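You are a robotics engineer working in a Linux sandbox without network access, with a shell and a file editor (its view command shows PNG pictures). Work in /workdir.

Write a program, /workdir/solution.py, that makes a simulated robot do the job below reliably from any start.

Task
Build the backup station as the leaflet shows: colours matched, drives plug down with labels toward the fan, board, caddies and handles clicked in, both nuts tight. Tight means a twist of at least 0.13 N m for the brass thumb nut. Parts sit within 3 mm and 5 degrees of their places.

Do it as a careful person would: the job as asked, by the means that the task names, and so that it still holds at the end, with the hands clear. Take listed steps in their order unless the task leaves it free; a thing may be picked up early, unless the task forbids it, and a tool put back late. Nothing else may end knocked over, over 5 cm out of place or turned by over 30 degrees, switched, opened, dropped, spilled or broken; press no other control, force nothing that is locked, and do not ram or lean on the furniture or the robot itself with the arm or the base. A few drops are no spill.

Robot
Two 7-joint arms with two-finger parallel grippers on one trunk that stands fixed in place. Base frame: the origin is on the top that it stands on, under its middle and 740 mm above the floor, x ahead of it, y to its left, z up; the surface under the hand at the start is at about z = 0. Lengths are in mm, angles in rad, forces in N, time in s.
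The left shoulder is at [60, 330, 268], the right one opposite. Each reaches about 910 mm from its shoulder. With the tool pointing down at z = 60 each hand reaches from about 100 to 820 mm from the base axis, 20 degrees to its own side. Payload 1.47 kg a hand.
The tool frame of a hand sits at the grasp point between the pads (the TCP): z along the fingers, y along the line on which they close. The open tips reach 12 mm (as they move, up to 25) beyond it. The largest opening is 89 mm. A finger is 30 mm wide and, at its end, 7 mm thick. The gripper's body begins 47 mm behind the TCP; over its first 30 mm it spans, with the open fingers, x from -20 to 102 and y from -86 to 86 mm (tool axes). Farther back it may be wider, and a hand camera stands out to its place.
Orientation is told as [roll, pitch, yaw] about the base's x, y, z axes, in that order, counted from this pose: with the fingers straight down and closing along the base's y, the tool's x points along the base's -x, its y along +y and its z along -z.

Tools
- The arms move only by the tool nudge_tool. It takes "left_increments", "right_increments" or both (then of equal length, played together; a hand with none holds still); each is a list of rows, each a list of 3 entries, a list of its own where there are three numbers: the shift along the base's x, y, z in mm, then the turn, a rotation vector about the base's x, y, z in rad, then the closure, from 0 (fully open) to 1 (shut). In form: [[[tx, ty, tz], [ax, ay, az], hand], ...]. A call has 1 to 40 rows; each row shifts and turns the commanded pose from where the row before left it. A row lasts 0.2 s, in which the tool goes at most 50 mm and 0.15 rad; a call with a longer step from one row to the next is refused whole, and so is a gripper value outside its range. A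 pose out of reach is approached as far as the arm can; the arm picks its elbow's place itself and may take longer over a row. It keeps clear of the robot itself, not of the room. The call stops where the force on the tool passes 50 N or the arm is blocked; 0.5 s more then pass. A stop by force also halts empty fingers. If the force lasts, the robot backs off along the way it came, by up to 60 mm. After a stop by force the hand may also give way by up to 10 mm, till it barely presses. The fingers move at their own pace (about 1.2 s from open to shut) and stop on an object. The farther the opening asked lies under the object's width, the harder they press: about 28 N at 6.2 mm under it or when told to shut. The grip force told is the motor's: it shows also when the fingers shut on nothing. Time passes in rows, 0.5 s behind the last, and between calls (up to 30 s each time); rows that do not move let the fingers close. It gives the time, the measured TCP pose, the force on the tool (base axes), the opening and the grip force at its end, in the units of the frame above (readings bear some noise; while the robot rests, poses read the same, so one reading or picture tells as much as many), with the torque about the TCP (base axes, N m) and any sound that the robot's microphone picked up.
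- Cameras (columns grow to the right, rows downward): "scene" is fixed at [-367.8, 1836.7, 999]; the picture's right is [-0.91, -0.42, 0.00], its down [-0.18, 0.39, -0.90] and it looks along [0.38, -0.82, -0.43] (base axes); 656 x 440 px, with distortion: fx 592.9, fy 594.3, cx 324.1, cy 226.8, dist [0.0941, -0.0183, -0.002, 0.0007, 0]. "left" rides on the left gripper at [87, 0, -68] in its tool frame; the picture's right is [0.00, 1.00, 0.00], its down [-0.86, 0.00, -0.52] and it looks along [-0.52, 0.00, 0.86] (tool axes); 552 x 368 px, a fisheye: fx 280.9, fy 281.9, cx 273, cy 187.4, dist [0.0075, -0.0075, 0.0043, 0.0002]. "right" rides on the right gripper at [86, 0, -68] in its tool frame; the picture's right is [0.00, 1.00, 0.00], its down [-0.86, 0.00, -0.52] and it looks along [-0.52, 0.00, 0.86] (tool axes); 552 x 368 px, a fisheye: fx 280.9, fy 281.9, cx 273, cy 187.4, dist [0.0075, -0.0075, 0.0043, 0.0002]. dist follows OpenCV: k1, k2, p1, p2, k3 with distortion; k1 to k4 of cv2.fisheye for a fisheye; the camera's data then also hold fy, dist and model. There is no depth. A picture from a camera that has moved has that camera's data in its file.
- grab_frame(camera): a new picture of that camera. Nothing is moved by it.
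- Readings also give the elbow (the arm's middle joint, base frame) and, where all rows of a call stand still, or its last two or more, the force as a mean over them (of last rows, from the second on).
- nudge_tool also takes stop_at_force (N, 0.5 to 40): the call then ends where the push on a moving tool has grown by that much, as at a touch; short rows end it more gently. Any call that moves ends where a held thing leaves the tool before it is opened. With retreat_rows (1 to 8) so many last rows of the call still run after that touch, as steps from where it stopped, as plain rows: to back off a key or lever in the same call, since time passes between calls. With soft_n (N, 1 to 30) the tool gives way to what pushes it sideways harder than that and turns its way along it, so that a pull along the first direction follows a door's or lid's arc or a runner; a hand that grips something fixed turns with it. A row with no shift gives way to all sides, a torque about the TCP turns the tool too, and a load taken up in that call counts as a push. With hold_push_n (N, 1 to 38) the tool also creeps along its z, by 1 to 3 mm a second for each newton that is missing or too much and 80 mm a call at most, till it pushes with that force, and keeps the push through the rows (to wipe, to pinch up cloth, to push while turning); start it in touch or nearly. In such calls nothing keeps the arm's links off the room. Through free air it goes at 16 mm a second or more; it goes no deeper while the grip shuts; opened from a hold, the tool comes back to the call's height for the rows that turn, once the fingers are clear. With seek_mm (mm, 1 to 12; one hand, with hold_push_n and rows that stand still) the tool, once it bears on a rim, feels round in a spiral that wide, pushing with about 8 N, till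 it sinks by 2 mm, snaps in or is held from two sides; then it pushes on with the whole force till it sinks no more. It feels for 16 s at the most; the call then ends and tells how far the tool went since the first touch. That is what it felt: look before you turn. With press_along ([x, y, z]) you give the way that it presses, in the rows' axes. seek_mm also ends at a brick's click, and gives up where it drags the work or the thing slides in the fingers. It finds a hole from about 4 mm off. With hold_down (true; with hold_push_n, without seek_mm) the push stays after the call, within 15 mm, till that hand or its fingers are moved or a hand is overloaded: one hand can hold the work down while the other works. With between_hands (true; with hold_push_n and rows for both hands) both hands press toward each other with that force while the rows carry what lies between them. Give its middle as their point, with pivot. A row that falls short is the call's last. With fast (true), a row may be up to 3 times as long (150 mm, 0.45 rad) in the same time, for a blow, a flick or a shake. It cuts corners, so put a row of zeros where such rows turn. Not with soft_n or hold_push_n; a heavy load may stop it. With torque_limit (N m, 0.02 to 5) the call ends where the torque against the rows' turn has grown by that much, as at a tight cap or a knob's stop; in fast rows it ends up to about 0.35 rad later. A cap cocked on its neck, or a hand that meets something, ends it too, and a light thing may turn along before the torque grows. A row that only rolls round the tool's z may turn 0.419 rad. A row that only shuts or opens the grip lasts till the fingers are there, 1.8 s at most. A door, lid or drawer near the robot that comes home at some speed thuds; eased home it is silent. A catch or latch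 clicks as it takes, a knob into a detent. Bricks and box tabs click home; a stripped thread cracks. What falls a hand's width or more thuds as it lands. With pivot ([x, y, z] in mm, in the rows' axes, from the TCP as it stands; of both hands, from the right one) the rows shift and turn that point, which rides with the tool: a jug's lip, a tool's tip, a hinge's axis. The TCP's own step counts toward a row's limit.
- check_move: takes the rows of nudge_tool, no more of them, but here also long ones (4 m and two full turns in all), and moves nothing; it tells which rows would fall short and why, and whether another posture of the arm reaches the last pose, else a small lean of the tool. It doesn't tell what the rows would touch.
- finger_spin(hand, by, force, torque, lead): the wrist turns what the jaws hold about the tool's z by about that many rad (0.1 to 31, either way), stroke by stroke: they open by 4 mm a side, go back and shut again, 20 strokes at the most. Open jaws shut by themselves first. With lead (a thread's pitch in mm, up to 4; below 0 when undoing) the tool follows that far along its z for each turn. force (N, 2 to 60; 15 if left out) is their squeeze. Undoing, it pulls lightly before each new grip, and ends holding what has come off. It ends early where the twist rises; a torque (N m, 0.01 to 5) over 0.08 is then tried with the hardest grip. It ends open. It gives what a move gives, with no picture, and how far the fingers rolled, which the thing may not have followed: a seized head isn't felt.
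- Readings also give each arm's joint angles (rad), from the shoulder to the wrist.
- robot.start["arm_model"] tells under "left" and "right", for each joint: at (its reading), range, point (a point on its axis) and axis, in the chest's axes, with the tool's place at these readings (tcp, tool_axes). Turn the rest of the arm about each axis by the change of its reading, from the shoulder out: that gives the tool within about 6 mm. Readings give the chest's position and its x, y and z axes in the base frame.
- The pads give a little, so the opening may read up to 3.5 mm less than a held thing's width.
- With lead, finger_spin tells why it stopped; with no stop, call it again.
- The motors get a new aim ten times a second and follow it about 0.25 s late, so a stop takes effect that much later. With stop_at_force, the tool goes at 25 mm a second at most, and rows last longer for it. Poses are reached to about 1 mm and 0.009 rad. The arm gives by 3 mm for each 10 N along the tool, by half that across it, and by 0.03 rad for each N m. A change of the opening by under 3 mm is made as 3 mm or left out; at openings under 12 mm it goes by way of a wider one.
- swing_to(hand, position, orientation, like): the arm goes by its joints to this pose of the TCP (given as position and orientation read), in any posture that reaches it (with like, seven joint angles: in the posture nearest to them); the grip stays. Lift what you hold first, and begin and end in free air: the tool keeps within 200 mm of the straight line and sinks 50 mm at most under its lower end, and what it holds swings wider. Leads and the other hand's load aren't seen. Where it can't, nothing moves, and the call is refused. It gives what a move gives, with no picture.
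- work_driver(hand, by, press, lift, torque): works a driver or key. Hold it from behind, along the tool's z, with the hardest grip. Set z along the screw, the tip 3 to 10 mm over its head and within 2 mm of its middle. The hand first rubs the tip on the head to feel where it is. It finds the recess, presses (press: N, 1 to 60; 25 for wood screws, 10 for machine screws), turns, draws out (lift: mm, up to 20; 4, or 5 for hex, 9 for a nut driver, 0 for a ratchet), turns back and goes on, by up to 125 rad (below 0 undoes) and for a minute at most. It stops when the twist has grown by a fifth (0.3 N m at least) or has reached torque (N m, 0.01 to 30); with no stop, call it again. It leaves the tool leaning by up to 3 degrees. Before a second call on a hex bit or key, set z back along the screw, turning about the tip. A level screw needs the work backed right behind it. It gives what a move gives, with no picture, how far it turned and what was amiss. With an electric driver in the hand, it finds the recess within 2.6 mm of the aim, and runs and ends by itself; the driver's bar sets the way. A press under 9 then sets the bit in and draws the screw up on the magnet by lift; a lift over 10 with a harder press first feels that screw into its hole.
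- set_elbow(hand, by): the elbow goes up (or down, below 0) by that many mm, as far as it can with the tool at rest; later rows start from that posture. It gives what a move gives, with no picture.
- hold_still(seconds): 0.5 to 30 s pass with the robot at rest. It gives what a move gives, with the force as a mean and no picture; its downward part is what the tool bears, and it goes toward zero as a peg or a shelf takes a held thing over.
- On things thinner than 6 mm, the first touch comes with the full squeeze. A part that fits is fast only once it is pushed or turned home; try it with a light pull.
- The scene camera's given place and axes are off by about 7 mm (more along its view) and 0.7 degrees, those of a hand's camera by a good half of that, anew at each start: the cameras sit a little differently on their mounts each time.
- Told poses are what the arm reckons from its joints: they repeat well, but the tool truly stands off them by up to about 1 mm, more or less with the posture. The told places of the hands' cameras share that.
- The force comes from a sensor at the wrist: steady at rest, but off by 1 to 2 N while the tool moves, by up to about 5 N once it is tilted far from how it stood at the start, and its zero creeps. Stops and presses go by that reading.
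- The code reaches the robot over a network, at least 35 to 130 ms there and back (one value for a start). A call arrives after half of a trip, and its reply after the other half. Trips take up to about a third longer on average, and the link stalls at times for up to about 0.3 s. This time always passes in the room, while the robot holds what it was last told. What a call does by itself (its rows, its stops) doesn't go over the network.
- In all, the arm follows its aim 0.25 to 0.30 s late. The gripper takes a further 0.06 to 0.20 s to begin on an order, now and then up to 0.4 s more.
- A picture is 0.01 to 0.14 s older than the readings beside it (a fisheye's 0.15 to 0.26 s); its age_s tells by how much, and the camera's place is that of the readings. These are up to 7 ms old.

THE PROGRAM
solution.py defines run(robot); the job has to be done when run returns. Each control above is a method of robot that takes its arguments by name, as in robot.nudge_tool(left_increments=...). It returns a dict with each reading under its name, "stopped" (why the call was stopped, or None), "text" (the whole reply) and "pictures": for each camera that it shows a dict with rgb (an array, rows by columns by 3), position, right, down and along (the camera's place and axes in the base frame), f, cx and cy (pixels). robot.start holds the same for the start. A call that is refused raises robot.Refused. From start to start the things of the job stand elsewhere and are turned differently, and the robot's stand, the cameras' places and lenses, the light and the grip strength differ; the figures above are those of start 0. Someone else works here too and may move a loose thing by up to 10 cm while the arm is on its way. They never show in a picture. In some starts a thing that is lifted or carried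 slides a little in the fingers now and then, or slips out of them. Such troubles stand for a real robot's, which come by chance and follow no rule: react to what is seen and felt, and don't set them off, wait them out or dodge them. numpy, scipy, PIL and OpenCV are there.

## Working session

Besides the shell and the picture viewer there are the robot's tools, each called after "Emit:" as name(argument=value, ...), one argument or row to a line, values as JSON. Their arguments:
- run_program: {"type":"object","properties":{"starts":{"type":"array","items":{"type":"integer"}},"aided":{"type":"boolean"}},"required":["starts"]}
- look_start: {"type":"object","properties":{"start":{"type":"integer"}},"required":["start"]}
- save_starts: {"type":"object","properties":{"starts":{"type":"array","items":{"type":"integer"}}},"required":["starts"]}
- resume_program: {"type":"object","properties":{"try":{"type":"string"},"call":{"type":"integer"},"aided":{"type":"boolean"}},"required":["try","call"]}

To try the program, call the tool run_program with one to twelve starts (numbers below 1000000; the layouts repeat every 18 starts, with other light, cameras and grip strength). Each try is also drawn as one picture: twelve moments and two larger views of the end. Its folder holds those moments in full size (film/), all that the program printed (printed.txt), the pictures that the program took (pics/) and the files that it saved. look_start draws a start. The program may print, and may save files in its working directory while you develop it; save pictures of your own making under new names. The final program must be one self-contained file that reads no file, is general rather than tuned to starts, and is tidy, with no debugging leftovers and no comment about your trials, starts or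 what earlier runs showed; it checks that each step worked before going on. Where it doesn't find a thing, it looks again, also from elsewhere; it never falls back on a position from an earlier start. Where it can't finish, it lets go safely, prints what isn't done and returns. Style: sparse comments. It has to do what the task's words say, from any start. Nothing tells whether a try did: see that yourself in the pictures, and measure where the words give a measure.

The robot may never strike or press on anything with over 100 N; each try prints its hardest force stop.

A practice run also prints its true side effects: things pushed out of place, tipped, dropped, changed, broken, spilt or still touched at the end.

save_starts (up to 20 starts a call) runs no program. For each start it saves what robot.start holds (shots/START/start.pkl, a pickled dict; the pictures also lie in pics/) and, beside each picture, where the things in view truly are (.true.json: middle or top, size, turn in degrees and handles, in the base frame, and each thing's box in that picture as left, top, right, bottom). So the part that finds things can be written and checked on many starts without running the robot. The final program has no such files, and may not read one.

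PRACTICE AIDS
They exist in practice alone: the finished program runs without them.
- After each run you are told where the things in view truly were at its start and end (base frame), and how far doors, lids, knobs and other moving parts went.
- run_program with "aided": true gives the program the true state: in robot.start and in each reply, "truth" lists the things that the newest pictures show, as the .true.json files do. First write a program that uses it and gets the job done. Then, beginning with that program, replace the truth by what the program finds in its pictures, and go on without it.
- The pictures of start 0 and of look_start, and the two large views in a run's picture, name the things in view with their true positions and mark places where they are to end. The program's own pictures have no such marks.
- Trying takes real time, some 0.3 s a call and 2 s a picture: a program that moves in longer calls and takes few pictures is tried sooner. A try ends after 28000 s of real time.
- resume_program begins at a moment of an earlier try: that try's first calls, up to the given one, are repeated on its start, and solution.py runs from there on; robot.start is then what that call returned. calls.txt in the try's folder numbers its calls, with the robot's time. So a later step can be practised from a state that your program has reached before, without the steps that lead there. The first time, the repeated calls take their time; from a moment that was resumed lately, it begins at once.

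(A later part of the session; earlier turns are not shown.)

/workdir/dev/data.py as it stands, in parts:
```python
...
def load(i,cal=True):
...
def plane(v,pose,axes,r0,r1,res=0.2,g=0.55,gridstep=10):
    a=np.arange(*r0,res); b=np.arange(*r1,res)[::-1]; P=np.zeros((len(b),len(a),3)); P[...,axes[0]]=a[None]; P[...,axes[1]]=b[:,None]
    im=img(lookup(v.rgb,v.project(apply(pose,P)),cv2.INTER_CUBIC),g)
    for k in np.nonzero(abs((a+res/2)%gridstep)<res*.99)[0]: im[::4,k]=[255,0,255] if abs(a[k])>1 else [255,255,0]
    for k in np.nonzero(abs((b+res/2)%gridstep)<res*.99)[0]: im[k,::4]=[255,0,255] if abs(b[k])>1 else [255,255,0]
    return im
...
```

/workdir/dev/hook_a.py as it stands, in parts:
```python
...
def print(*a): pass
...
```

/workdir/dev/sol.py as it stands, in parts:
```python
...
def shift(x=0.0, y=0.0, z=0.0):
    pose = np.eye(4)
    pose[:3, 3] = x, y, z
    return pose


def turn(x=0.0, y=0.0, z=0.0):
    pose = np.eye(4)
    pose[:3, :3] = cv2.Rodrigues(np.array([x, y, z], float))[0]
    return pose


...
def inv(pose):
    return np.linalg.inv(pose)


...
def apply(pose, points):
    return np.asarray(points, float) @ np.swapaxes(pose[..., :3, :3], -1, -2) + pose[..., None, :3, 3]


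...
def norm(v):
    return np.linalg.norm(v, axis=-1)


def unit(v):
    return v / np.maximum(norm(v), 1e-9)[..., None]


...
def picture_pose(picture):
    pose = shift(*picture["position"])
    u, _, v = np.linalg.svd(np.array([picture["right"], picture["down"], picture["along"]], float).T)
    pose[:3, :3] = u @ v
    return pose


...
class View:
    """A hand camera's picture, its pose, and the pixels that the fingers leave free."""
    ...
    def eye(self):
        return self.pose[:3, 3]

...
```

Emit:
run_program(
  starts=[189,190,192,194,195,196,197,180,183,187,188,191],
)

```text
start 189: the program ran to its end; ended at 1692 s after 944 calls; force stops 0; side effects: none; picture: runs/028_start189/film.png
truly, at the start (base frame, mm): backup station housing middle [473.0, -23.0, 68.0], turned 99.0 degrees; backup drive middle [522.0, 310.0, 56.0], turned -88.0 degrees; backup drive middle [523.0, 272.0, 56.0], turned 92.0 degrees; backup drive middle [525.0, 234.0, 56.0], turned 92.0 degrees; backup drive middle [526.0, 196.0, 56.0], turned -88.0 degrees; case fan middle [528.0, 153.0, 46.0], turned -88.0 degrees; dust filter middle [439.0, -401.0, 55.0], turned -72.0 degrees; station lid middle [214.0, -42.0, 21.0], turned -104.0 degrees; red caddy middle [388.0, -240.0, 52.0], turned -72.0 degrees; red caddy handle middle [261.0, 226.0, 8.0], turned 65.0 degrees; yellow caddy middle [415.0, -326.0, 52.0], turned -72.0 degrees; yellow caddy handle middle [325.0, 150.0, 8.0], turned 106.0 degrees; green caddy middle [374.0, -197.0, 52.0], turned -72.0 degrees; green caddy handle middle [174.0, 315.0, 8.0], turned 139.0 degrees; blue caddy middle [402.0, -283.0, 52.0], turned -72.0 degrees; blue caddy handle middle [367.0, 252.0, 8.0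], turned 104.0 degrees
truly, at the end (base frame, mm): backup station housing middle [472.0, -24.0, 68.0], turned 99.0 degrees; station lid middle [472.0, -23.0, 121.0], turned -81.0 degrees; brass thumb nut middle [489.0, -126.0, 131.0], turned 138.0 degrees; brass thumb nut middle [456.0, 79.0, 131.0], turned 112.0 degrees; locking pin middle [419.0, 495.0, 14.0], turned -96.0 degrees; caddy rack middle [407.0, -300.0, 13.0], turned -72.0 degrees; locking pin middle [424.0, 535.0, 14.0], turned -96.0 degrees; white thermal switch middle [428.0, 575.0, 20.0], turned -96.0 degrees; white contact bridge middle [492.0, 488.0, 20.0], turned -96.0 degrees; blue contact bridge middle [496.0, 527.0, 20.0], turned -96.0 degrees; yellow fuse middle [433.0, 615.0, 20.0], turned -96.0 degrees; contact block middle [471.0, 550.0, 8.0], turned -96.0 degrees; red contact bridge middle [501.0, 567.0, 20.0], turned -96.0 degrees; white contact bridge middle [505.0, 607.0, 20.0], turned -96.0 degrees
board: stopped in row 5 (right hand): the held thing left the tool; the commanded pose is now the measured one; trying again
board: done
dust filter: done
fan: done
blue caddy: done
green caddy: done
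yellow caddy: done
red caddy: done
drive in the blue caddy: done
drive in the green caddy: stopped in row 5 (left hand): the held thing left the tool; the commanded pose is now the measured one; trying again
drive in the green caddy: done
drive in the yellow caddy: done
drive in the red caddy: done
blue handle: done
green handle: done
yellow handle: done
red handle: done
lid: done
nut at the board end: done
nut at the fan end: done

start 190: the program ran to its end; ended at 1811 s after 1014 calls; force stops 0; side effects: none; picture: runs/028_start190/film.png
truly, at the start (base frame, mm): backup station housing middle [446.0, -23.0, 68.0], turned -96.0 degrees; backup drive middle [511.0, 345.0, 56.0], turned -96.0 degrees; backup drive middle [507.0, 307.0, 56.0], turned 84.0 degrees; backup drive middle [503.0, 270.0, 56.0], turned 84.0 degrees; backup drive middle [499.0, 232.0, 56.0], turned -96.0 degrees; case fan middle [494.0, 188.0, 46.0], turned -96.0 degrees; dust filter middle [408.0, -402.0, 55.0], turned -96.0 degrees; station lid middle [286.0, -54.0, 21.0], turned 75.0 degrees; red caddy middle [425.0, -233.0, 52.0], turned -96.0 degrees; red caddy handle middle [263.0, 218.0, 8.0], turned -48.0 degrees; yellow caddy middle [416.0, -323.0, 52.0], turned -96.0 degrees; yellow caddy handle middle [241.0, 341.0, 8.0], turned 177.0 degrees; green caddy middle [429.0, -189.0, 52.0], turned -96.0 degrees; green caddy handle middle [282.0, 123.0, 8.0], turned 154.0 degrees; blue caddy middle [420.0, -278.0, 52.0], turned -96.0 degrees; blue caddy handle middle [363.0, 248.0, 8.0], turned -138.0 degrees
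truly, at the end (base frame, mm): backup station housing middle [445.0, -22.0, 68.0], turned -96.0 degrees; station lid middle [445.0, -22.0, 121.0], turned 84.0 degrees; brass thumb nut middle [434.0, -126.0, 131.0], turned 101.0 degrees; brass thumb nut middle [457.0, 81.0, 131.0], turned -77.0 degrees; locking pin middle [394.0, 501.0, 14.0], turned -96.0 degrees; caddy rack middle [419.0, -296.0, 13.0], turned -96.0 degrees; white contact bridge middle [467.0, 493.0, 20.0], turned -96.0 degrees; blue contact bridge middle [471.0, 533.0, 20.0], turned -96.0 degrees; contact block middle [446.0, 556.0, 8.0], turned -96.0 degrees; red contact bridge middle [476.0, 573.0, 20.0], turned -96.0 degrees; drive rack middle [502.0, 266.0, 13.0], turned -96.0 degrees
board: done
dust filter: done
fan: done
blue caddy: done
green caddy: done
yellow caddy: done
red caddy: done
drive in the blue caddy: done
drive in the green caddy: done
drive in the yellow caddy: done
drive in the red caddy: done
blue handle: done
green handle: done
yellow handle: done
red handle: done
lid: done
nut at the board end: done
nut at the fan end: done

start 192: the program ran to its end; ended at 1803 s after 948 calls; force stops 0; side effects: none; picture: runs/028_start192/film.png
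truly, at the start (base frame, mm): backup station housing middle [429.0, 10.0, 68.0], turned -75.0 degrees; backup drive middle [357.0, 370.0, 56.0], turned -90.0 degrees; backup drive middle [357.0, 332.0, 56.0], turned 90.0 degrees; backup drive middle [357.0, 294.0, 56.0], turned 90.0 degrees; backup drive middle [357.0, 256.0, 56.0], turned -90.0 degrees; case fan middle [358.0, 212.0, 46.0], turned -90.0 degrees; dust filter middle [533.0, -350.0, 55.0], turned -84.0 degrees; station lid middle [299.0, 26.0, 21.0], turned -85.0 degrees; red caddy middle [515.0, -182.0, 52.0], turned -84.0 degrees; red caddy handle middle [126.0, 136.0, 8.0], turned -86.0 degrees; yellow caddy middle [524.0, -272.0, 52.0], turned -84.0 degrees; yellow caddy handle middle [217.0, 209.0, 8.0], turned 42.0 degrees; green caddy middle [510.0, -138.0, 52.0], turned -84.0 degrees; green caddy handle middle [194.0, 4.0, 8.0], turned 171.0 degrees; blue caddy middle [519.0, -227.0, 52.0], turned -84.0 degrees; blue caddy handle middle [114.0, 190.0, 8.0], turned 109.0 degrees
truly, at the end (base frame, mm): backup station housing middle [429.0, 11.0, 68.0], turned -75.0 degrees; station lid middle [429.0, 11.0, 121.0], turned -75.0 degrees; brass thumb nut middle [455.0, -90.0, 131.0], turned 99.0 degrees; brass thumb nut middle [402.0, 111.0, 131.0], turned -161.0 degrees; white contact bridge middle [304.0, 533.0, 20.0], turned -79.0 degrees; locking pin middle [233.0, 520.0, 14.0], turned -79.0 degrees; blue contact bridge middle [297.0, 572.0, 20.0], turned -79.0 degrees; locking pin middle [225.0, 559.0, 14.0], turned -79.0 degrees; drive rack middle [357.0, 290.0, 13.0], turned -90.0 degrees; red contact bridge middle [290.0, 612.0, 20.0], turned -79.0 degrees; contact block middle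 [266.0, 587.0, 8.0], turned -79.0 degrees; white thermal switch middle [218.0, 598.0, 20.0], turned -79.0 degrees; white contact bridge middle [282.0, 651.0, 20.0], turned -79.0 degrees; yellow fuse middle [211.0, 638.0, 20.0], turned -79.0 degrees; caddy rack middle [521.0, -245.0, 13.0], turned -84.0 degrees
board: done
dust filter: done
fan: done
blue caddy: done
green caddy: done
yellow caddy: done
red caddy: done
drive in the blue caddy: done
drive in the green caddy: done
drive in the yellow caddy: done
drive in the red caddy: done
blue handle: done
green handle: done
yellow handle: done
red handle: done
lid: done
nut at the board end: done
nut at the fan end: done

start 194: the program ran to its end; ended at 1773 s after 993 calls; force stops 0; side effects: none; picture: runs/028_start194/film.png
truly, at the start (base frame, mm): backup station housing middle [430.0, -62.0, 68.0], turned -108.0 degrees; backup drive middle [460.0, 307.0, 56.0], turned -102.0 degrees; backup drive middle [452.0, 270.0, 56.0], turned 78.0 degrees; backup drive middle [445.0, 233.0, 56.0], turned 78.0 degrees; backup drive middle [437.0, 196.0, 56.0], turned -102.0 degrees; case fan middle [428.0, 153.0, 46.0], turned -102.0 degrees; dust filter middle [362.0, -418.0, 55.0], turned -98.0 degrees; station lid middle [280.0, 2.0, 21.0], turned -98.0 degrees; red caddy middle [385.0, -251.0, 52.0], turned -98.0 degrees; red caddy handle middle [299.0, 267.0, 8.0], turned -121.0 degrees; yellow caddy middle [373.0, -340.0, 52.0], turned -98.0 degrees; yellow caddy handle middle [322.0, 335.0, 8.0], turned -112.0 degrees; green caddy middle [392.0, -206.0, 52.0], turned -98.0 degrees; green caddy handle middle [300.0, 179.0, 8.0], turned -5.0 degrees; blue caddy middle [379.0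, -295.0, 52.0], turned -98.0 degrees; blue caddy handle middle [131.0, -59.0, 8.0], turned -132.0 degrees
truly, at the end (base frame, mm): backup station housing middle [429.0, -63.0, 68.0], turned -108.0 degrees; station lid middle [429.0, -64.0, 121.0], turned -108.0 degrees; brass thumb nut middle [461.0, 36.0, 131.0], turned -94.0 degrees; brass thumb nut middle [397.0, -162.0, 131.0], turned 34.0 degrees; locking pin middle [369.0, 496.0, 14.0], turned -98.0 degrees; caddy rack middle [376.0, -313.0, 13.0], turned -98.0 degrees; locking pin middle [374.0, 536.0, 14.0], turned -98.0 degrees; white contact bridge middle [441.0, 486.0, 20.0], turned -98.0 degrees; white thermal switch middle [380.0, 575.0, 20.0], turned -98.0 degrees; blue contact bridge middle [447.0, 525.0, 20.0], turned -98.0 degrees; contact block middle [422.0, 549.0, 8.0], turned -98.0 degrees; yellow fuse middle [385.0, 615.0, 20.0], turned -98.0 degrees; red contact bridge middle [452.0, 565.0, 20.0], turned -98.0 degrees; white contact bridge middle [458.0, 605.0, 20.0], turned -98.0 degrees; drive rack middle [444.0, 229.0, 13.0], turned -102.0 degrees
board: done
dust filter: done
fan: done
blue caddy: done
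green caddy: done
yellow caddy: done
red caddy: done
drive in the blue caddy: done
drive in the green caddy: done
drive in the yellow caddy: done
drive in the red caddy: done
blue handle: done
green handle: done
yellow handle: done
red handle: done
lid: done
nut at the board end: done
nut at the fan end: done

start 195: the program ran to its end; ended at 1873 s after 990 calls; force stops 0; side effects: none; picture: runs/028_start195/film.png
truly, at the start (base frame, mm): backup station housing middle [373.0, -129.0, 68.0], turned -102.0 degrees; backup drive middle [473.0, 253.0, 56.0], turned -104.0 degrees; backup drive middle [463.0, 216.0, 56.0], turned 76.0 degrees; backup drive middle [454.0, 180.0, 56.0], turned 76.0 degrees; backup drive middle [445.0, 143.0, 56.0], turned -104.0 degrees; case fan middle [434.0, 100.0, 46.0], turned -104.0 degrees; dust filter middle [328.0, -514.0, 55.0], turned -95.0 degrees; station lid middle [206.0, -42.0, 21.0], turned -100.0 degrees; red caddy middle [343.0, -346.0, 52.0], turned -95.0 degrees; red caddy handle middle [240.0, 258.0, 8.0], turned 28.0 degrees; yellow caddy middle [335.0, -436.0, 52.0], turned -95.0 degrees; yellow caddy handle middle [311.0, 84.0, 8.0], turned 79.0 degrees; green caddy middle [348.0, -301.0, 52.0], turned -95.0 degrees; green caddy handle middle [188.0, 152.0, 8.0], turned -163.0 degrees; blue caddy middle [339.0, -391.0, 52.0], turned -95.0 degrees; blue caddy handle middle [336.0, 173.0, 8.0], turned -55.0 degrees
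truly, at the end (base frame, mm): backup station housing middle [372.0, -130.0, 68.0], turned -102.0 degrees; station lid middle [372.0, -130.0, 121.0], turned -102.0 degrees; brass thumb nut middle [351.0, -232.0, 131.0], turned 67.0 degrees; brass thumb nut middle [394.0, -29.0, 131.0], turned 109.0 degrees; caddy rack middle [337.0, -411.0, 13.0], turned -95.0 degrees; locking pin middle [386.0, 424.0, 14.0], turned -102.0 degrees; locking pin middle [394.0, 463.0, 14.0], turned -102.0 degrees; white thermal switch middle [403.0, 502.0, 20.0], turned -102.0 degrees; yellow fuse middle [411.0, 541.0, 20.0], turned -102.0 degrees; white contact bridge middle [457.0, 408.0, 20.0], turned -102.0 degrees; blue contact bridge middle [466.0, 448.0, 20.0], turned -102.0 degrees; contact block middle [442.0, 473.0, 8.0], turned -102.0 degrees; red contact bridge middle [474.0, 487.0, 20.0], turned -102.0 degrees
board: stopped in row 6 (right hand): the held thing left the tool; the commanded pose is now the measured one; trying again
board: done
dust filter: done
fan: done
blue caddy: done
green caddy: done
yellow caddy: done
red caddy: done
drive in the blue caddy: done
drive in the green caddy: done
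drive in the yellow caddy: done
drive in the red caddy: done
blue handle: done
green handle: done
yellow handle: done
red handle: done
lid: done
nut at the board end: done
nut at the fan end: done

start 196: the program ran to its end; ended at 1749 s after 957 calls; force stops 0; side effects: none; picture: runs/028_start196/film.png
truly, at the start (base frame, mm): backup station housing middle [403.0, -47.0, 68.0], turned -94.0 degrees; backup drive middle [442.0, 277.0, 56.0], turned -102.0 degrees; backup drive middle [433.0, 240.0, 56.0], turned 78.0 degrees; backup drive middle [425.0, 202.0, 56.0], turned 78.0 degrees; backup drive middle [417.0, 165.0, 56.0], turned -102.0 degrees; case fan middle [408.0, 122.0, 46.0], turned -102.0 degrees; dust filter middle [328.0, -474.0, 55.0], turned -101.0 degrees; station lid middle [190.0, -70.0, 21.0], turned -142.0 degrees; red caddy middle [361.0, -308.0, 52.0], turned -101.0 degrees; red caddy handle middle [275.0, 185.0, 8.0], turned 101.0 degrees; yellow caddy middle [343.0, -396.0, 52.0], turned -101.0 degrees; yellow caddy handle middle [573.0, 256.0, 8.0], turned -140.0 degrees; green caddy middle [369.0, -264.0, 52.0], turned -101.0 degrees; green caddy handle middle [310.0, 327.0, 8.0], turned -119.0 degrees; blue caddy middle [352.0, -352.0, 52.0], turned -101.0 degrees; blue caddy handle middle [239.0, 98.0, 8.0], turned -100.0 degrees
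truly, at the end (base frame, mm): backup station housing middle [401.0, -47.0, 68.0], turned -93.0 degrees; station lid middle [402.0, -48.0, 121.0], turned -93.0 degrees; brass thumb nut middle [395.0, -151.0, 131.0], turned 31.0 degrees; brass thumb nut middle [407.0, 57.0, 131.0], turned 20.0 degrees; locking pin middle [342.0, 466.0, 14.0], turned -97.0 degrees; locking pin middle [347.0, 505.0, 14.0], turned -97.0 degrees; caddy rack middle [348.0, -370.0, 13.0], turned -101.0 degrees; white contact bridge middle [414.0, 457.0, 20.0], turned -97.0 degrees; white thermal switch middle [351.0, 545.0, 20.0], turned -97.0 degrees; blue contact bridge middle [419.0, 497.0, 20.0], turned -97.0 degrees; contact block middle [394.0, 520.0, 8.0], turned -97.0 degrees; yellow fuse middle [356.0, 585.0, 20.0], turned -97.0 degrees; red contact bridge middle [424.0, 537.0, 20.0], turned -97.0 degrees; white contact bridge middle [429.0, 576.0, 20.0], turned -97.0 degrees; drive rack middle [424.0, 199.0, 13.0], turned -102.0 degrees
board: stopped in row 5 (right hand): the held thing left the tool; the commanded pose is now the measured one; trying again
board: done
dust filter: done
fan: done
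blue caddy: done
green caddy: done
yellow caddy: done
red caddy: done
drive in the blue caddy: done
drive in the green caddy: done
drive in the yellow caddy: done
drive in the red caddy: done
blue handle: done
green handle: done
yellow handle: done
red handle: done
lid: done
nut at the board end: done
nut at the fan end: done

start 197: the program ran to its end; ended at 1603 s after 867 calls; force stops 0; side effects: none; picture: runs/028_start197/film.png
truly, at the start (base frame, mm): backup station housing middle [483.0, -367.0, 68.0], turned 91.0 degrees; backup drive middle [492.0, -33.0, 56.0], turned -91.0 degrees; backup drive middle [492.0, -71.0, 56.0], turned 89.0 degrees; backup drive middle [491.0, -109.0, 56.0], turned 89.0 degrees; backup drive middle [491.0, -147.0, 56.0], turned -91.0 degrees; case fan middle [490.0, -191.0, 46.0], turned -91.0 degrees; dust filter middle [527.0, -744.0, 55.0], turned -85.0 degrees; station lid middle [342.0, -430.0, 21.0], turned -81.0 degrees; red caddy middle [513.0, -575.0, 52.0], turned -85.0 degrees; red caddy handle middle [330.0, -179.0, 8.0], turned 36.0 degrees; yellow caddy middle [521.0, -665.0, 52.0], turned -85.0 degrees; yellow caddy handle middle [240.0, -58.0, 8.0], turned -30.0 degrees; green caddy middle [510.0, -530.0, 52.0], turned -85.0 degrees; green caddy handle middle [371.0, -73.0, 8.0], turned 104.0 degrees; blue caddy middle [517.0, -620.0, 52.0], turned -85.0 degrees; blue caddy handle middle [217.0, -261.0, 8.0], turned -148.0 degrees
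truly, at the end (base frame, mm): backup station housing middle [483.0, -367.0, 68.0], turned 91.0 degrees; backup drive middle [482.0, -335.0, 64.0], turned 91.0 degrees; case fan middle [482.0, -306.0, 64.0], turned -89.0 degrees; dust filter middle [481.0, -283.0, 59.0], turned 91.0 degrees; station lid middle [482.0, -366.0, 121.0], turned -89.0 degrees; red caddy handle middle [484.0, -419.0, 112.0], turned 91.0 degrees; blue caddy middle [482.0, -335.0, 56.0], turned 92.0 degrees; blue caddy handle middle [482.0, -335.0, 112.0], turned 91.0 degrees; brass thumb nut middle [480.0, -263.0, 131.0], turned -54.0 degrees; brass thumb nut middle [485.0, -471.0, 131.0], turned 3.0 degrees; battery lid middle [270.0, 457.0, 7.0], turned -86.0 degrees; battery shell middle [390.0, 461.0, 21.0], turned -88.0 degrees; yellow fuse middle [338.0, 239.0, 20.0], turned -88.0 degrees; white contact bridge middle [411.0, 242.0, 20.0], turned -88.0 degrees; board holder middle [495.0, 465.0, 6.0], turned -88.0 degrees; white thermal switch middle [339.0, 199.0, 20.0], turned -88.0 degrees
board: done
dust filter: done
fan: done
blue caddy: done
green caddy: done
yellow caddy: done
red caddy: done
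drive in the blue caddy: done
drive in the green caddy: done
drive in the yellow caddy: done
drive in the red caddy: done
blue handle: done
green handle: done
yellow handle: done
red handle: done
lid: done
nut at the board end: done
nut at the fan end: done

start 180: the program ran to its end; ended at 1789 s after 949 calls; force stops 0; side effects: none; picture: runs/028_start180/film.png
truly, at the start (base frame, mm): backup station housing middle [458.0, -16.0, 68.0], turned -98.0 degrees; backup drive middle [498.0, 317.0, 56.0], turned -94.0 degrees; backup drive middle [495.0, 279.0, 56.0], turned 86.0 degrees; backup drive middle [493.0, 241.0, 56.0], turned 86.0 degrees; backup drive middle [490.0, 204.0, 56.0], turned -94.0 degrees; case fan middle [487.0, 160.0, 46.0], turned -94.0 degrees; dust filter middle [384.0, -446.0, 55.0], turned -87.0 degrees; station lid middle [270.0, -6.0, 21.0], turned 24.0 degrees; red caddy middle [376.0, -278.0, 52.0], turned -87.0 degrees; red caddy handle middle [651.0, 238.0, 8.0], turned -12.0 degrees; yellow caddy middle [381.0, -367.0, 52.0], turned -87.0 degrees; yellow caddy handle middle [305.0, 356.0, 8.0], turned -132.0 degrees; green caddy middle [374.0, -233.0, 52.0], turned -87.0 degrees; green caddy handle middle [363.0, 141.0, 8.0], turned 107.0 degrees; blue caddy middle [378.0, -323.0, 52.0], turned -87.0 degrees; blue caddy handle middle [249.0, 212.0, 8.0], turned -137.0 degrees
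truly, at the end (base frame, mm): backup station housing middle [458.0, -16.0, 68.0], turned -98.0 degrees; station lid middle [458.0, -17.0, 121.0], turned 82.0 degrees; brass thumb nut middle [444.0, -119.0, 131.0], turned 174.0 degrees; brass thumb nut middle [472.0, 87.0, 131.0], turned -116.0 degrees; caddy rack middle [379.0, -341.0, 13.0], turned -87.0 degrees; locking pin middle [407.0, 501.0, 14.0], turned -97.0 degrees; locking pin middle [411.0, 541.0, 14.0], turned -97.0 degrees; white thermal switch middle [416.0, 581.0, 20.0], turned -97.0 degrees; white contact bridge middle [479.0, 493.0, 20.0], turned -97.0 degrees; blue contact bridge middle [484.0, 532.0, 20.0], turned -97.0 degrees; contact block middle [458.0, 556.0, 8.0], turned -97.0 degrees; red contact bridge middle [489.0, 572.0, 20.0], turned -97.0 degrees; white contact bridge middle [493.0, 612.0, 20.0], turned -97.0 degrees; drive rack middle [492.0, 237.0, 13.0], turned -94.0 degrees
board: done
dust filter: done
fan: done
blue caddy: done
green caddy: done
yellow caddy: done
red caddy: done
drive in the blue caddy: done
drive in the green caddy: done
drive in the yellow caddy: done
drive in the red caddy: done
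blue handle: done
green handle: done
yellow handle: done
red handle: done
lid: done
nut at the board end: done
nut at the fan end: done

start 183: the program ran to its end; ended at 1850 s after 1015 calls; force stops 0; side effects: none; picture: runs/028_start183/film.png
truly, at the start (base frame, mm): backup station housing middle [426.0, 80.0, 68.0], turned -73.0 degrees; backup drive middle [418.0, 429.0, 56.0], turned -88.0 degrees; backup drive middle [419.0, 391.0, 56.0], turned 92.0 degrees; backup drive middle [420.0, 353.0, 56.0], turned 92.0 degrees; backup drive middle [421.0, 315.0, 56.0], turned -88.0 degrees; case fan middle [423.0, 271.0, 46.0], turned -88.0 degrees; dust filter middle [501.0, -325.0, 55.0], turned -68.0 degrees; station lid middle [210.0, -4.0, 21.0], turned -134.0 degrees; red caddy middle [438.0, -168.0, 52.0], turned -68.0 degrees; red caddy handle middle [525.0, 229.0, 8.0], turned -171.0 degrees; yellow caddy middle [472.0, -252.0, 52.0], turned -68.0 degrees; yellow caddy handle middle [148.0, 218.0, 8.0], turned 127.0 degrees; green caddy middle [421.0, -127.0, 52.0], turned -68.0 degrees; green caddy handle middle [465.0, 567.0, 8.0], turned 60.0 degrees; blue caddy middle [455.0, -210.0, 52.0], turned -68.0 degrees; blue caddy handle middle [272.0, 212.0, 8.0], turned -70.0 degrees
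truly, at the end (base frame, mm): backup station housing middle [426.0, 80.0, 68.0], turned -74.0 degrees; station lid middle [426.0, 79.0, 121.0], turned -74.0 degrees; brass thumb nut middle [455.0, -20.0, 131.0], turned 32.0 degrees; brass thumb nut middle [397.0, 180.0, 131.0], turned 101.0 degrees; locking pin middle [289.0, 588.0, 14.0], turned -83.0 degrees; drive rack middle [420.0, 349.0, 13.0], turned -88.0 degrees; white contact bridge middle [362.0, 596.0, 20.0], turned -83.0 degrees; caddy rack middle [462.0, -227.0, 13.0], turned -68.0 degrees; locking pin middle [285.0, 627.0, 14.0], turned -83.0 degrees; blue contact bridge middle [357.0, 636.0, 20.0], turned -83.0 degrees; white thermal switch middle [280.0, 667.0, 20.0], turned -83.0 degrees; contact block middle [327.0, 653.0, 8.0], turned -83.0 degrees; red contact bridge middle [352.0, 676.0, 20.0], turned -83.0 degrees; yellow fuse middle [275.0, 707.0, 20.0], turned -83.0 degrees; white contact bridge middle [348.0, 716.0, 20.0], turned -83.0 degrees
board: done
dust filter: done
fan: done
blue caddy: done
green caddy: done
yellow caddy: done
red caddy: done
drive in the blue caddy: done
drive in the green caddy: done
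drive in the yellow caddy: done
drive in the red caddy: done
blue handle: done
green handle: done
yellow handle: done
red handle: done
lid: done
nut at the board end: done
nut at the fan end: done

start 187: the program ran to its end; ended at 2357 s after 1384 calls; force stops 0; side effects: none; picture: runs/028_start187/film.png
truly, at the start (base frame, mm): backup station housing middle [390.0, -96.0, 68.0], turned -92.0 degrees; backup drive middle [474.0, 274.0, 56.0], turned -104.0 degrees; backup drive middle [465.0, 237.0, 56.0], turned 76.0 degrees; backup drive middle [455.0, 201.0, 56.0], turned 76.0 degrees; backup drive middle [446.0, 164.0, 56.0], turned -104.0 degrees; case fan middle [435.0, 121.0, 46.0], turned -104.0 degrees; dust filter middle [323.0, -455.0, 55.0], turned -100.0 degrees; station lid middle [204.0, 99.0, 21.0], turned 165.0 degrees; red caddy middle [351.0, -289.0, 52.0], turned -100.0 degrees; red caddy handle middle [262.0, -121.0, 8.0], turned -153.0 degrees; yellow caddy middle [336.0, -377.0, 52.0], turned -100.0 degrees; yellow caddy handle middle [278.0, 189.0, 10.0], turned -132.0 degrees; green caddy middle [359.0, -244.0, 52.0], turned -100.0 degrees; green caddy handle middle [235.0, 330.0, 8.0], turned 93.0 degrees; blue caddy middle [344.0, -333.0, 52.0], turned -100.0 degrees; blue caddy handle middle [311.0, 241.0, 10.0], turned -105.0 degrees
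truly, at the end (base frame, mm): backup station housing middle [383.0, -99.0, 68.0], turned -91.0 degrees; station lid middle [383.0, -99.0, 121.0], turned 88.0 degrees; brass thumb nut middle [380.0, -203.0, 131.0], turned -18.0 degrees; brass thumb nut middle [385.0, 5.0, 131.0], turned 38.0 degrees; locking pin middle [358.0, 458.0, 14.0], turned -100.0 degrees; locking pin middle [365.0, 497.0, 14.0], turned -100.0 degrees; caddy rack middle [340.0, -351.0, 13.0], turned -100.0 degrees; white thermal switch middle [371.0, 537.0, 20.0], turned -100.0 degrees; white contact bridge middle [430.0, 446.0, 20.0], turned -100.0 degrees; blue contact bridge middle [436.0, 485.0, 20.0], turned -100.0 degrees; contact block middle [412.0, 509.0, 8.0], turned -100.0 degrees; yellow fuse middle [378.0, 576.0, 20.0], turned -100.0 degrees; red contact bridge middle [443.0, 524.0, 20.0], turned -100.0 degrees; white contact bridge middle [450.0, 564.0, 20.0], turned -100.0 degrees; drive rack middle [454.0, 197.0, 13.0], turned -104.0 degrees
board: done
dust filter: done
fan: done
blue caddy: done
green caddy: done
yellow caddy: done
red caddy: done
drive in the blue caddy: done
drive in the green caddy: done
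drive in the yellow caddy: done
drive in the red caddy: done
blue handle: done
green handle: done
yellow handle: done
red handle: done
lid: the left hand falls short; trying again
lid: done
nut at the board end: stopped (left hand): the held thing left the tool; the commanded pose is now the measured one; trying again
nut at the board end: done
nut at the fan end: it was not found within reach; trying again
nut at the fan end: done

start 188: the program ran to its end; ended at 1659 s after 893 calls; force stops 0; side effects: none; picture: runs/028_start188/film.png
truly, at the start (base frame, mm): backup station housing middle [451.0, -8.0, 68.0], turned -91.0 degrees; backup drive middle [482.0, 325.0, 56.0], turned -96.0 degrees; backup drive middle [478.0, 287.0, 56.0], turned 84.0 degrees; backup drive middle [475.0, 249.0, 56.0], turned 84.0 degrees; backup drive middle [471.0, 211.0, 56.0], turned -96.0 degrees; case fan middle [466.0, 167.0, 46.0], turned -96.0 degrees; dust filter middle [475.0, -433.0, 55.0], turned -84.0 degrees; station lid middle [324.0, -21.0, 21.0], turned -99.0 degrees; red caddy middle [457.0, -265.0, 52.0], turned -84.0 degrees; red caddy handle middle [187.0, 100.0, 8.0], turned -26.0 degrees; yellow caddy middle [467.0, -354.0, 52.0], turned -84.0 degrees; yellow caddy handle middle [332.0, 192.0, 8.0], turned 4.0 degrees; green caddy middle [452.0, -220.0, 52.0], turned -84.0 degrees; green caddy handle middle [563.0, 160.0, 8.0], turned -18.0 degrees; blue caddy middle [462.0, -310.0, 52.0], turned -84.0 degrees; blue caddy handle middle [291.0, 351.0, 8.0], turned 123.0 degrees
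truly, at the end (base frame, mm): backup station housing middle [451.0, -8.0, 68.0], turned -91.0 degrees; station lid middle [451.0, -8.0, 121.0], turned -91.0 degrees; brass thumb nut middle [448.0, -112.0, 131.0], turned -53.0 degrees; brass thumb nut middle [453.0, 96.0, 131.0], turned -66.0 degrees; locking pin middle [394.0, 517.0, 14.0], turned -94.0 degrees; caddy rack middle [464.0, -328.0, 13.0], turned -84.0 degrees; white contact bridge middle [467.0, 512.0, 20.0], turned -94.0 degrees; blue contact bridge middle [470.0, 552.0, 20.0], turned -94.0 degrees; contact block middle [443.0, 574.0, 8.0], turned -94.0 degrees; drive rack middle [474.0, 245.0, 13.0], turned -96.0 degrees
board: done
dust filter: done
fan: done
blue caddy: done
green caddy: done
yellow caddy: done
red caddy: done
drive in the blue caddy: done
drive in the green caddy: done
drive in the yellow caddy: done
drive in the red caddy: done
blue handle: done
green handle: done
yellow handle: done
red handle: done
lid: done
nut at the board end: done
nut at the fan end: done

start 191: the program ran to its end; ended at 1842 s after 1078 calls; force stops 0; side effects: none; picture: runs/028_start191/film.png
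truly, at the start (base frame, mm): backup station housing middle [433.0, -309.0, 68.0], turned -86.0 degrees; backup drive middle [442.0, 70.0, 56.0], turned -85.0 degrees; backup drive middle [446.0, 32.0, 56.0], turned 95.0 degrees; backup drive middle [449.0, -6.0, 56.0], turned 95.0 degrees; backup drive middle [453.0, -43.0, 56.0], turned -85.0 degrees; case fan middle [457.0, -87.0, 46.0], turned -85.0 degrees; dust filter middle [483.0, -695.0, 55.0], turned -88.0 degrees; station lid middle [269.0, -451.0, 21.0], turned 105.0 degrees; red caddy middle [477.0, -526.0, 52.0], turned -88.0 degrees; red caddy handle middle [190.0, -42.0, 8.0], turned -10.0 degrees; yellow caddy middle [480.0, -616.0, 52.0], turned -88.0 degrees; yellow caddy handle middle [128.0, -60.0, 8.0], turned 151.0 degrees; green caddy middle [476.0, -481.0, 52.0], turned -88.0 degrees; green caddy handle middle [286.0, -247.0, 8.0], turned -96.0 degrees; blue caddy middle [479.0, -571.0, 52.0], turned -88.0 degrees; blue caddy handle middle [333.0, 10.0, 8.0], turned 167.0 degrees
truly, at the end (base frame, mm): backup station housing middle [432.0, -309.0, 68.0], turned -86.0 degrees; station lid middle [431.0, -309.0, 121.0], turned 94.0 degrees; brass thumb nut middle [425.0, -205.0, 131.0], turned 143.0 degrees; brass thumb nut middle [438.0, -413.0, 131.0], turned 163.0 degrees; yellow fuse middle [286.0, 325.0, 20.0], turned -88.0 degrees; white contact bridge middle [359.0, 328.0, 20.0], turned -88.0 degrees; battery shell middle [337.0, 547.0, 21.0], turned -88.0 degrees; white thermal switch middle [288.0, 285.0, 20.0], turned -88.0 degrees; red contact bridge middle [361.0, 288.0, 20.0], turned -88.0 degrees; battery lid middle [217.0, 542.0, 7.0], turned -86.0 degrees; locking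 pin middle [290.0, 245.0, 14.0], turned -88.0 degrees; contact block middle [334.0, 267.0, 8.0], turned -88.0 degrees; blue contact bridge middle [363.0, 248.0, 20.0], turned -88.0 degrees; board holder middle [442.0, 552.0, 6.0], turned -88.0 degrees; locking pin middle [291.0, 205.0, 14.0], turned -88.0 degrees; white contact bridge middle [364.0, 208.0, 20.0], turned -88.0 degrees
board: done
dust filter: done
fan: done
blue caddy: done
green caddy: done
yellow caddy: done
red caddy: done
drive in the blue caddy: done
drive in the green caddy: done
drive in the yellow caddy: done
drive in the red caddy: done
blue handle: done
green handle: done
yellow handle: done
red handle: done
lid: done
nut at the board end: done
nut at the fan end: done
```

```bash
cd /workdir/dev; cp ../solution.py final_028.py; ls ../runs/028_start187; ls ../runs/028_start187/pics | sed -n '1,6p;$p'; ls ../runs/028_start187/pics | wc -l; head -c 600 $(ls ../runs/028_start187/pics/*.json | sed -n 10p); grep -vE '^[0-9]+ [0-9.]+ s \w+$' ../runs/028_start187/calls.txt | head
```

```text
calls.txt
film
film.png
pics
printed.txt
solution.py
000_left.json
000_left.png
000_right.json
000_right.png
000_scene.json
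000_scene.png
991_left.png
358
{"position": [348.4, -437.2, 406.4], "right": [-0.0025, -1.0, 0.0013], "down": [-0.9043, 0.0029, 0.4269], "along": [-0.4269, -0.0001, -0.9043], "f": 280.9, "cx": 273.0, "cy": 187.4, "fy": 281.9, "dist": [0.0075, -0.0075, 0.0043, 0.0002], "model": "fisheye", "age_s": 0.234}
```

```bash
cd /workdir/dev; cat > fin.py <<'E'
"""helpers for runs of the final build (pics/ only)"""
import glob,json,re,numpy as np,cv2,os
def pics(run):
    d=glob.glob('/workdir/runs/'+run+'*')[0]; T={int(l.split()[0]):float(l.split()[1]) for l in open(d+'/calls.txt')}; o=[]
    for f in glob.glob(d+'/pics/*.png'):
        c,h=os.path.basename(f)[:-4].split('_'); c=int(c)
        j=json.load(open(f[:-3]+'json')) if os.path.exists(f[:-3]+'json') else None
        if c: o.append((c,T.get(c),h,j and np.array(j['position']).round().astype(int).tolist(),f,j))
    return sorted(o,key=lambda x:x[0])
def sheet(P,cols=3,scale=0.7,g=0.65,out='/tmp/a.png'):
    ims=[]
    for p in P:
        im=((cv2.imread(p[4])/255.)**g*255).astype(np.uint8); im=cv2.resize(im,None,fx=scale,fy=scale,interpolation=cv2.INTER_AREA)
        cv2.putText(im,'%s c%d %s'%(p[4].split('start')[1].split('/')[0],p[0],p[2]),(3,14),0,0.5,(0,255,255),1); ims.append(im)
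    ims+=[0*ims[0]]*(-len(ims)%cols)
    cv2.imwrite(out,np.vstack([np.hstack(ims[i:i+cols]) for i in range(0,len(ims),cols)]))
E
./py -c "
from fin import *
print(' '.join('c%d t%.0f %s%s;'%(p[0],p[1],p[2][0],p[3]) for p in pics('028_start187') if 760<p[0]))"
```

```text
Traceback (most recent call last):
  File "<string>", line 3, in <module>
    print(' '.join('c%d t%.0f %s%s;'%(p[0],p[1],p[2][0],p[3]) for p in pics('028_start187') if 760<p[0]))
          ~~~~~~~~^^^^^^^^^^^^^^^^^^^^^^^^^^^^^^^^^^^^^^^^^^^^^^^^^^^^^^^^^^^^^^^^^^^^^^^^^^^^^^^^^^^^^^
  File "<string>", line 3, in <genexpr>
    print(' '.join('c%d t%.0f %s%s;'%(p[0],p[1],p[2][0],p[3]) for p in pics('028_start187') if 760<p[0]))
                   ~~~~~~~~~~~~~~~~~^~~~~~~~~~~~~~~~~~~~~~~~~
TypeError: must be real number, not NoneType
```

```bash
cd /workdir/dev; ls ../runs/028_start187/pics | grep png | sort -n | tail -5 | tr '\n' ' '; tail -2 ../runs/028_start187/calls.txt; grep grab ../runs/028_start187/calls.txt | sed -n '1,2p;$p';  ls ../runs/028_start187/pics | grep png | sort -n | head -5 | tr '\n' ' '; grep -c grab ../runs/028_start187/calls.txt
```

```text
1406_right.png 1409_right.png 1421_right.png 1424_right.png 1427_right.png 1382 2353.9 s hold_still
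1383 2357.3 s swing_to
3 5.9 s grab_frame
6 8.6 s grab_frame
1361 2163.3 s grab_frame
000_left.png 000_right.png 000_scene.png 004_left.png 007_left.png 176
```

```bash
cd /workdir/dev; cat > e.py <<'E'
s=open('fin.py').read()
s=s.replace("    return sorted(o,key=lambda x:x[0])","    G=[l.split() for l in open(d+'/calls.txt') if 'grab' in l]\n    return [(int(g[0]),float(g[1]))+p[2:] for g,p in zip(G,sorted(o,key=lambda x:x[0]))]")
open('fin.py','w').write(s)
E
./py e.py; ./py -c "
from fin import *
print(' '.join('c%d t%.0f %s%s;'%(p[0],p[1],p[2][0],','.join(map(str,p[3]))) for p in pics('028_start187') if 800<p[0]))"
```

```text
c808 t1247 l261,-195,273; c811 t1251 l384,-200,269; c814 t1254 l386,-198,247; c927 t1374 l261,-194,276; c930 t1379 l388,-194,278; c933 t1382 l391,-195,256; c1062 t1537 l191,-300,267; c1065 t1541 l162,-320,157; c1077 t1560 r349,171,406; c1080 t1564 r349,-108,407; c1088 t1588 l323,79,241; c1091 t1591 l324,18,418; c1097 t1601 r267,23,243; c1100 t1604 r267,18,134; c1105 t1612 r472,-512,208; c1109 t1616 r472,-512,208; c1112 t1620 r480,-467,98; c1122 t1633 l349,171,404; c1125 t1637 l349,-109,405; c1137 t1670 r321,80,242; c1140 t1673 r320,81,133; c1147 t1686 r309,11,250; c1150 t1689 r309,11,246; c1153 t1691 r304,11,243; c1181 t1885 l244,428,241; c1184 t1888 l289,479,419; c1188 t1893 l482,516,242; c1191 t1896 l501,464,419; c1195 t1902 l673,6,425; c1198 t1905 l463,5,418; c1201 t1908 l293,5,419; c1204 t1912 l293,227,419; c1207 t1914 l463,227,419; c1210 t1918 l673,227,425; c1213 t1922 l674,447,424; c1216 t1925 l464,449,418; c1219 t1928 l294,448,419; c1222 t1931 r462,-215,420; c1228 t1941 r292,-175,421; c1235 t1954 r292,-436,420; c1238 t1957 r461,-437,420; c1243 t1970 r270,18,243; c1246 t1973 r264,24,133; c1250 t1981 r121,-26,420; c1255 t1991 l553,94,419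; c1258 t1995 l350,94,404; c1261 t1998 l349,271,404; c1264 t2001 l552,271,419; c1267 t2005 l553,447,419; c1270 t2008 l350,449,405; c1273 t2012 r552,-83,420; c1276 t2016 r349,-82,406; c1279 t2019 r349,-259,407; c1282 t2022 r552,-259,420; c1285 t2024 r552,-437,420; c1288 t2027 r349,-436,407; c1293 t2040 r270,16,243; c1296 t2043 r267,21,132; c1300 t2051 r120,-27,420; c1305 t2062 r102,-65,243; c1308 t2067 r106,-76,132; c1319 t2081 l350,170,405; c1324 t2092 l349,-110,405; c1336 t2130 r321,100,243; c1340 t2138 r180,45,243; c1343 t2142 r179,46,132; c1355 t2159 r323,-137,250; c1358 t2161 r323,-138,245; c1361 t2163 r322,-140,244;
```

```bash
cd /workdir/dev; ./py -c "
from fin import *
sheet([p for p in pics('028_start187') if p[0] in (808,811,814,927,930,933)],2,1,0.55)"; sed -n '800,826p;915,945p' ../runs/028_start187/calls.txt | awk '{printf "%s:%s:%s ",$1,$2,substr($4,1,2)}'
```

```text
800:1236.7:nu 801:1237.6:nu 802:1238.4:nu 803:1239.3:nu 804:1240.7:nu 805:1243.0:nu 806:1245.5:sw 807:1246.6:ho 808:1246.7:gr 809:1249.7:nu 810:1250.8:ho 811:1251.0:gr 812:1252.3:nu 813:1253.4:ho 814:1253.5:gr 815:1254.7:nu 816:1255.6:nu 817:1256.4:nu 818:1257.3:nu 819:1258.1:nu 820:1260.3:nu 821:1261.7:nu 822:1263.0:nu 823:1264.5:nu 824:1266.0:nu 825:1267.2:nu 826:1268.6:nu 915:1360.2:nu 916:1361.0:nu 917:1361.9:nu 918:1362.7:nu 919:1363.6:nu 920:1365.0:nu 921:1365.9:nu 922:1366.8:nu 923:1368.9:ho 924:1370.7:nu 925:1372.8:sw 926:1374.0:ho 927:1374.1:gr 928:1377.9:nu 929:1379.0:ho 930:1379.2:gr 931:1380.5:nu 932:1381.6:ho 933:1381.7:gr 934:1382.9:nu 935:1383.8:nu 936:1384.6:nu 937:1385.5:nu 938:1386.3:nu 939:1387.7:nu 940:1389.3:nu 941:1390.6:nu 942:1391.4:nu 943:1392.4:nu 944:1393.2:nu 945:1394.9:nu 
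```

View /tmp/a.png

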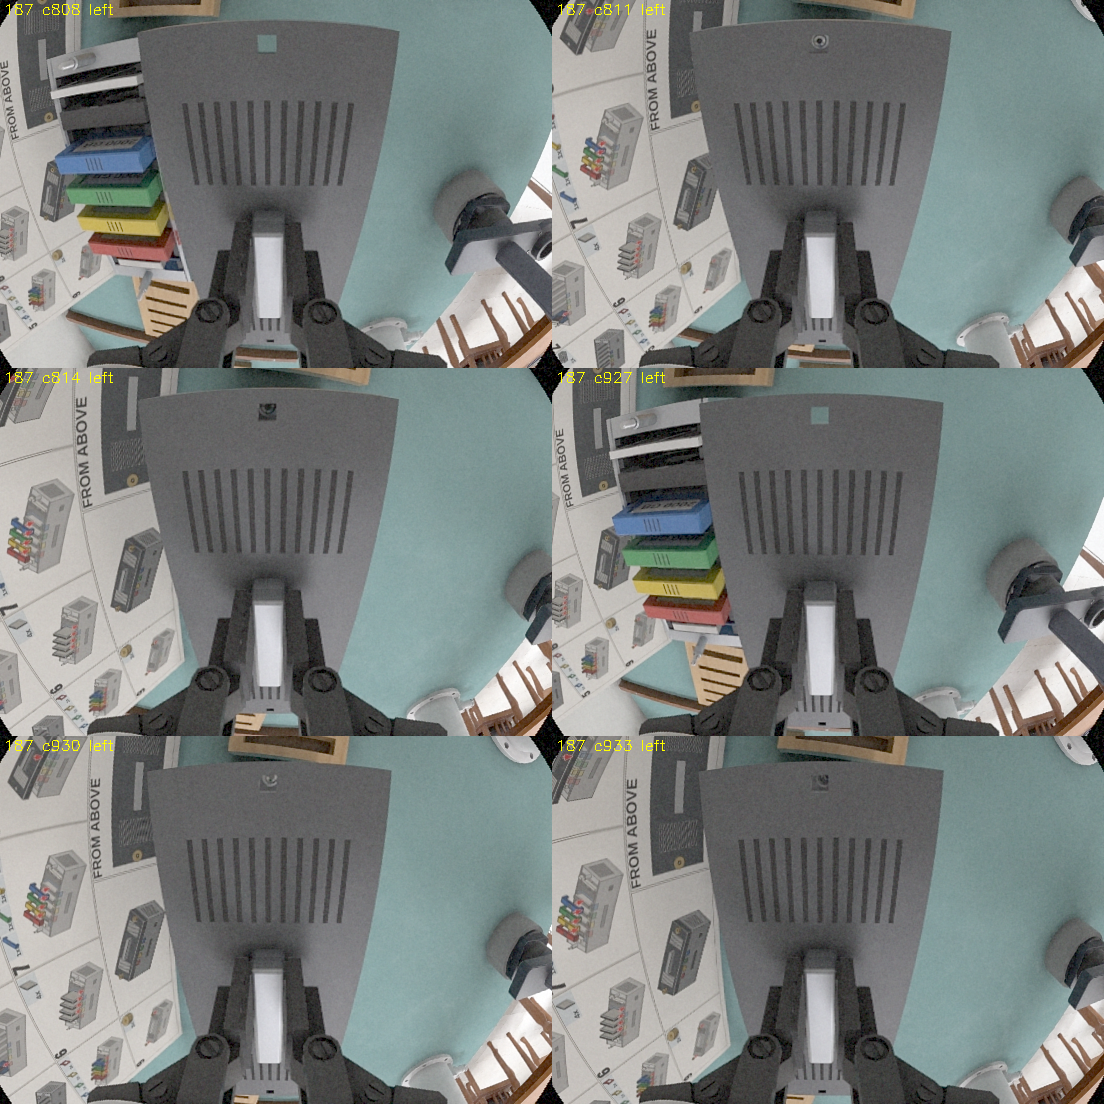

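```bash
cd /workdir/dev; cat > t2.py <<'E'
from fin import *
from data import *
def V(p):
    j=dict(p[5]); j['rgb']=cv2.imread(p[4])[...,::-1]; M=np.eye(4); M[:3,:3]=np.array([[0,1,0],[-.857,0,-.515],[-.515,0,.857]]).T; M[:3,3]=(87,0,-68)
    return View(j,p[2],picture_pose(j)@inv(M),M,30)
if __name__=='__main__':
  rows=[]
  for run,H in (('028_start189',(472,-24,99)),('028_start195',(372,-130,-102)),('028_start196',(401,-47,-93)),('028_start180',(458,-16,-98))):
    H=shift(*H[:2])@turn(z=np.radians(H[2])); P=pics(run); c=[]
    for p in P:
        e=apply(inv(H),[p[3]])[0]; d=apply(H,[(-78,0,80)])[0]-p[3]; a=np.arccos(unit(d)@p[5]['along'])
        if 150<p[1]<560 and abs(e[1])<110 and 20<e[0]<140 and a<0.9: c.append((p[1],p))
    row=[plane(V(p),H@shift(z=85),(0,1),(-125,-20),(-60,60),0.45,0.5,1000) for _,p in c[1:9:2]]
    print(run,[x[0] for x in c[1:9:2]]); rows.append(np.hstack(row))
  cv2.imwrite('/tmp/a.png',np.vstack(rows)[...,::-1])
E
./py t2.py
```

```text
028_start189 [174.7, 229.5, 235.5, 286.6]
028_start195 [300.7, 367.6, 421.1, 428.4]
028_start196 [215.6, 266.6, 316.2, 322.4]
028_start180 [199.4, 265.2, 320.2, 326.8]
```

View /tmp/a.png

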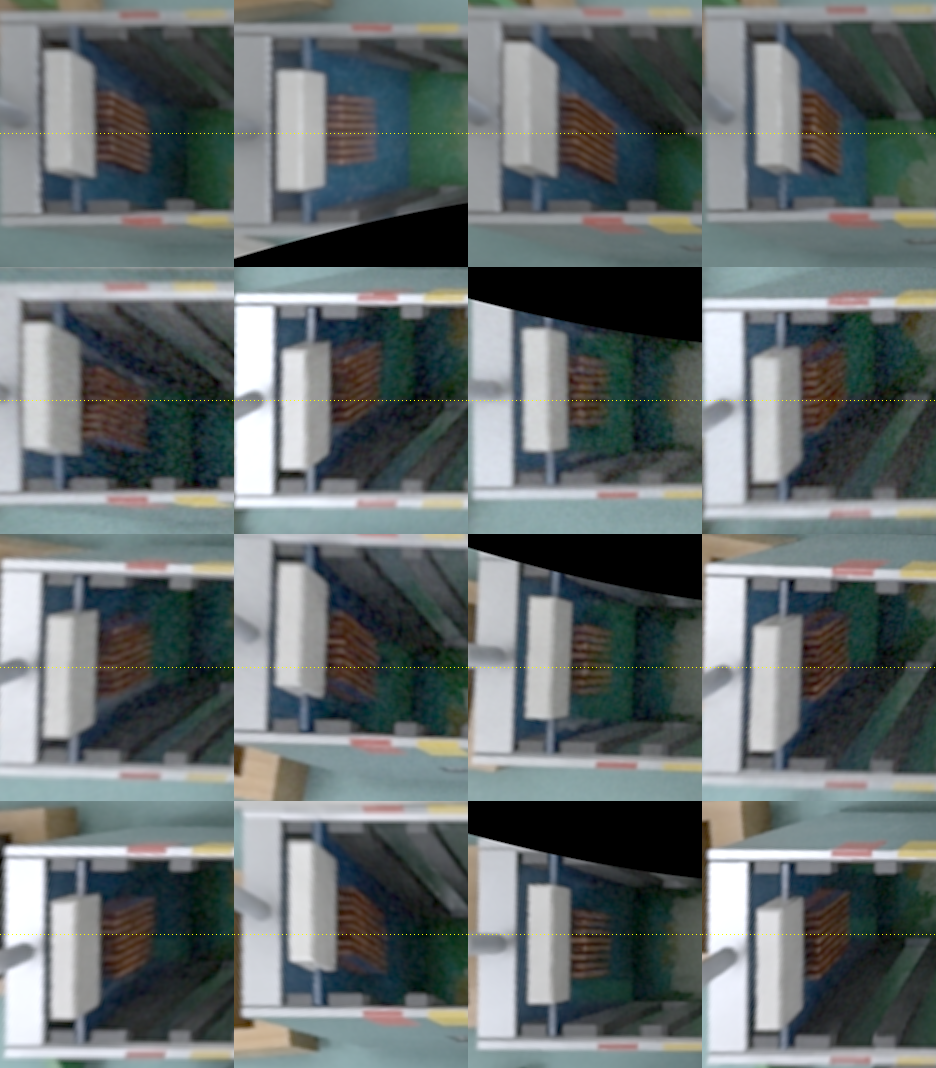

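```bash
cd /workdir/dev; cat > t3.py <<'E'
from t2 import *
H=shift(472,-24)@turn(z=np.radians(99)); P=pics('028_start189'); c=[]
for p in P:
    e=apply(inv(H),[p[3]])[0]; d=apply(H,[(0,0,105)])[0]-p[3]; a=np.arccos(unit(d)@p[5]['along'])
    if 700<p[1]<1400 and a<0.85 and abs(e[0])>90 and norm(d)<330: c.append((p,e))
print([(p[1],e.round().tolist()) for p,e in c])
sheet([p for p,e in c][:9],3,0.75,0.55)
E
./py t3.py; ./mk hook_log.py hook_a.py
```

```text
[(755.8, [-139.0, 91.0, 316.0]), (760.0, [-137.0, 2.0, 313.0]), (762.5, [-139.0, -0.0, 277.0]), (1110.0, [159.0, 98.0, 363.0]), (1170.3, [105.0, 123.0, 273.0]), (1174.4, [106.0, -3.0, 269.0]), (1176.6, [105.0, -2.0, 246.0])]
```

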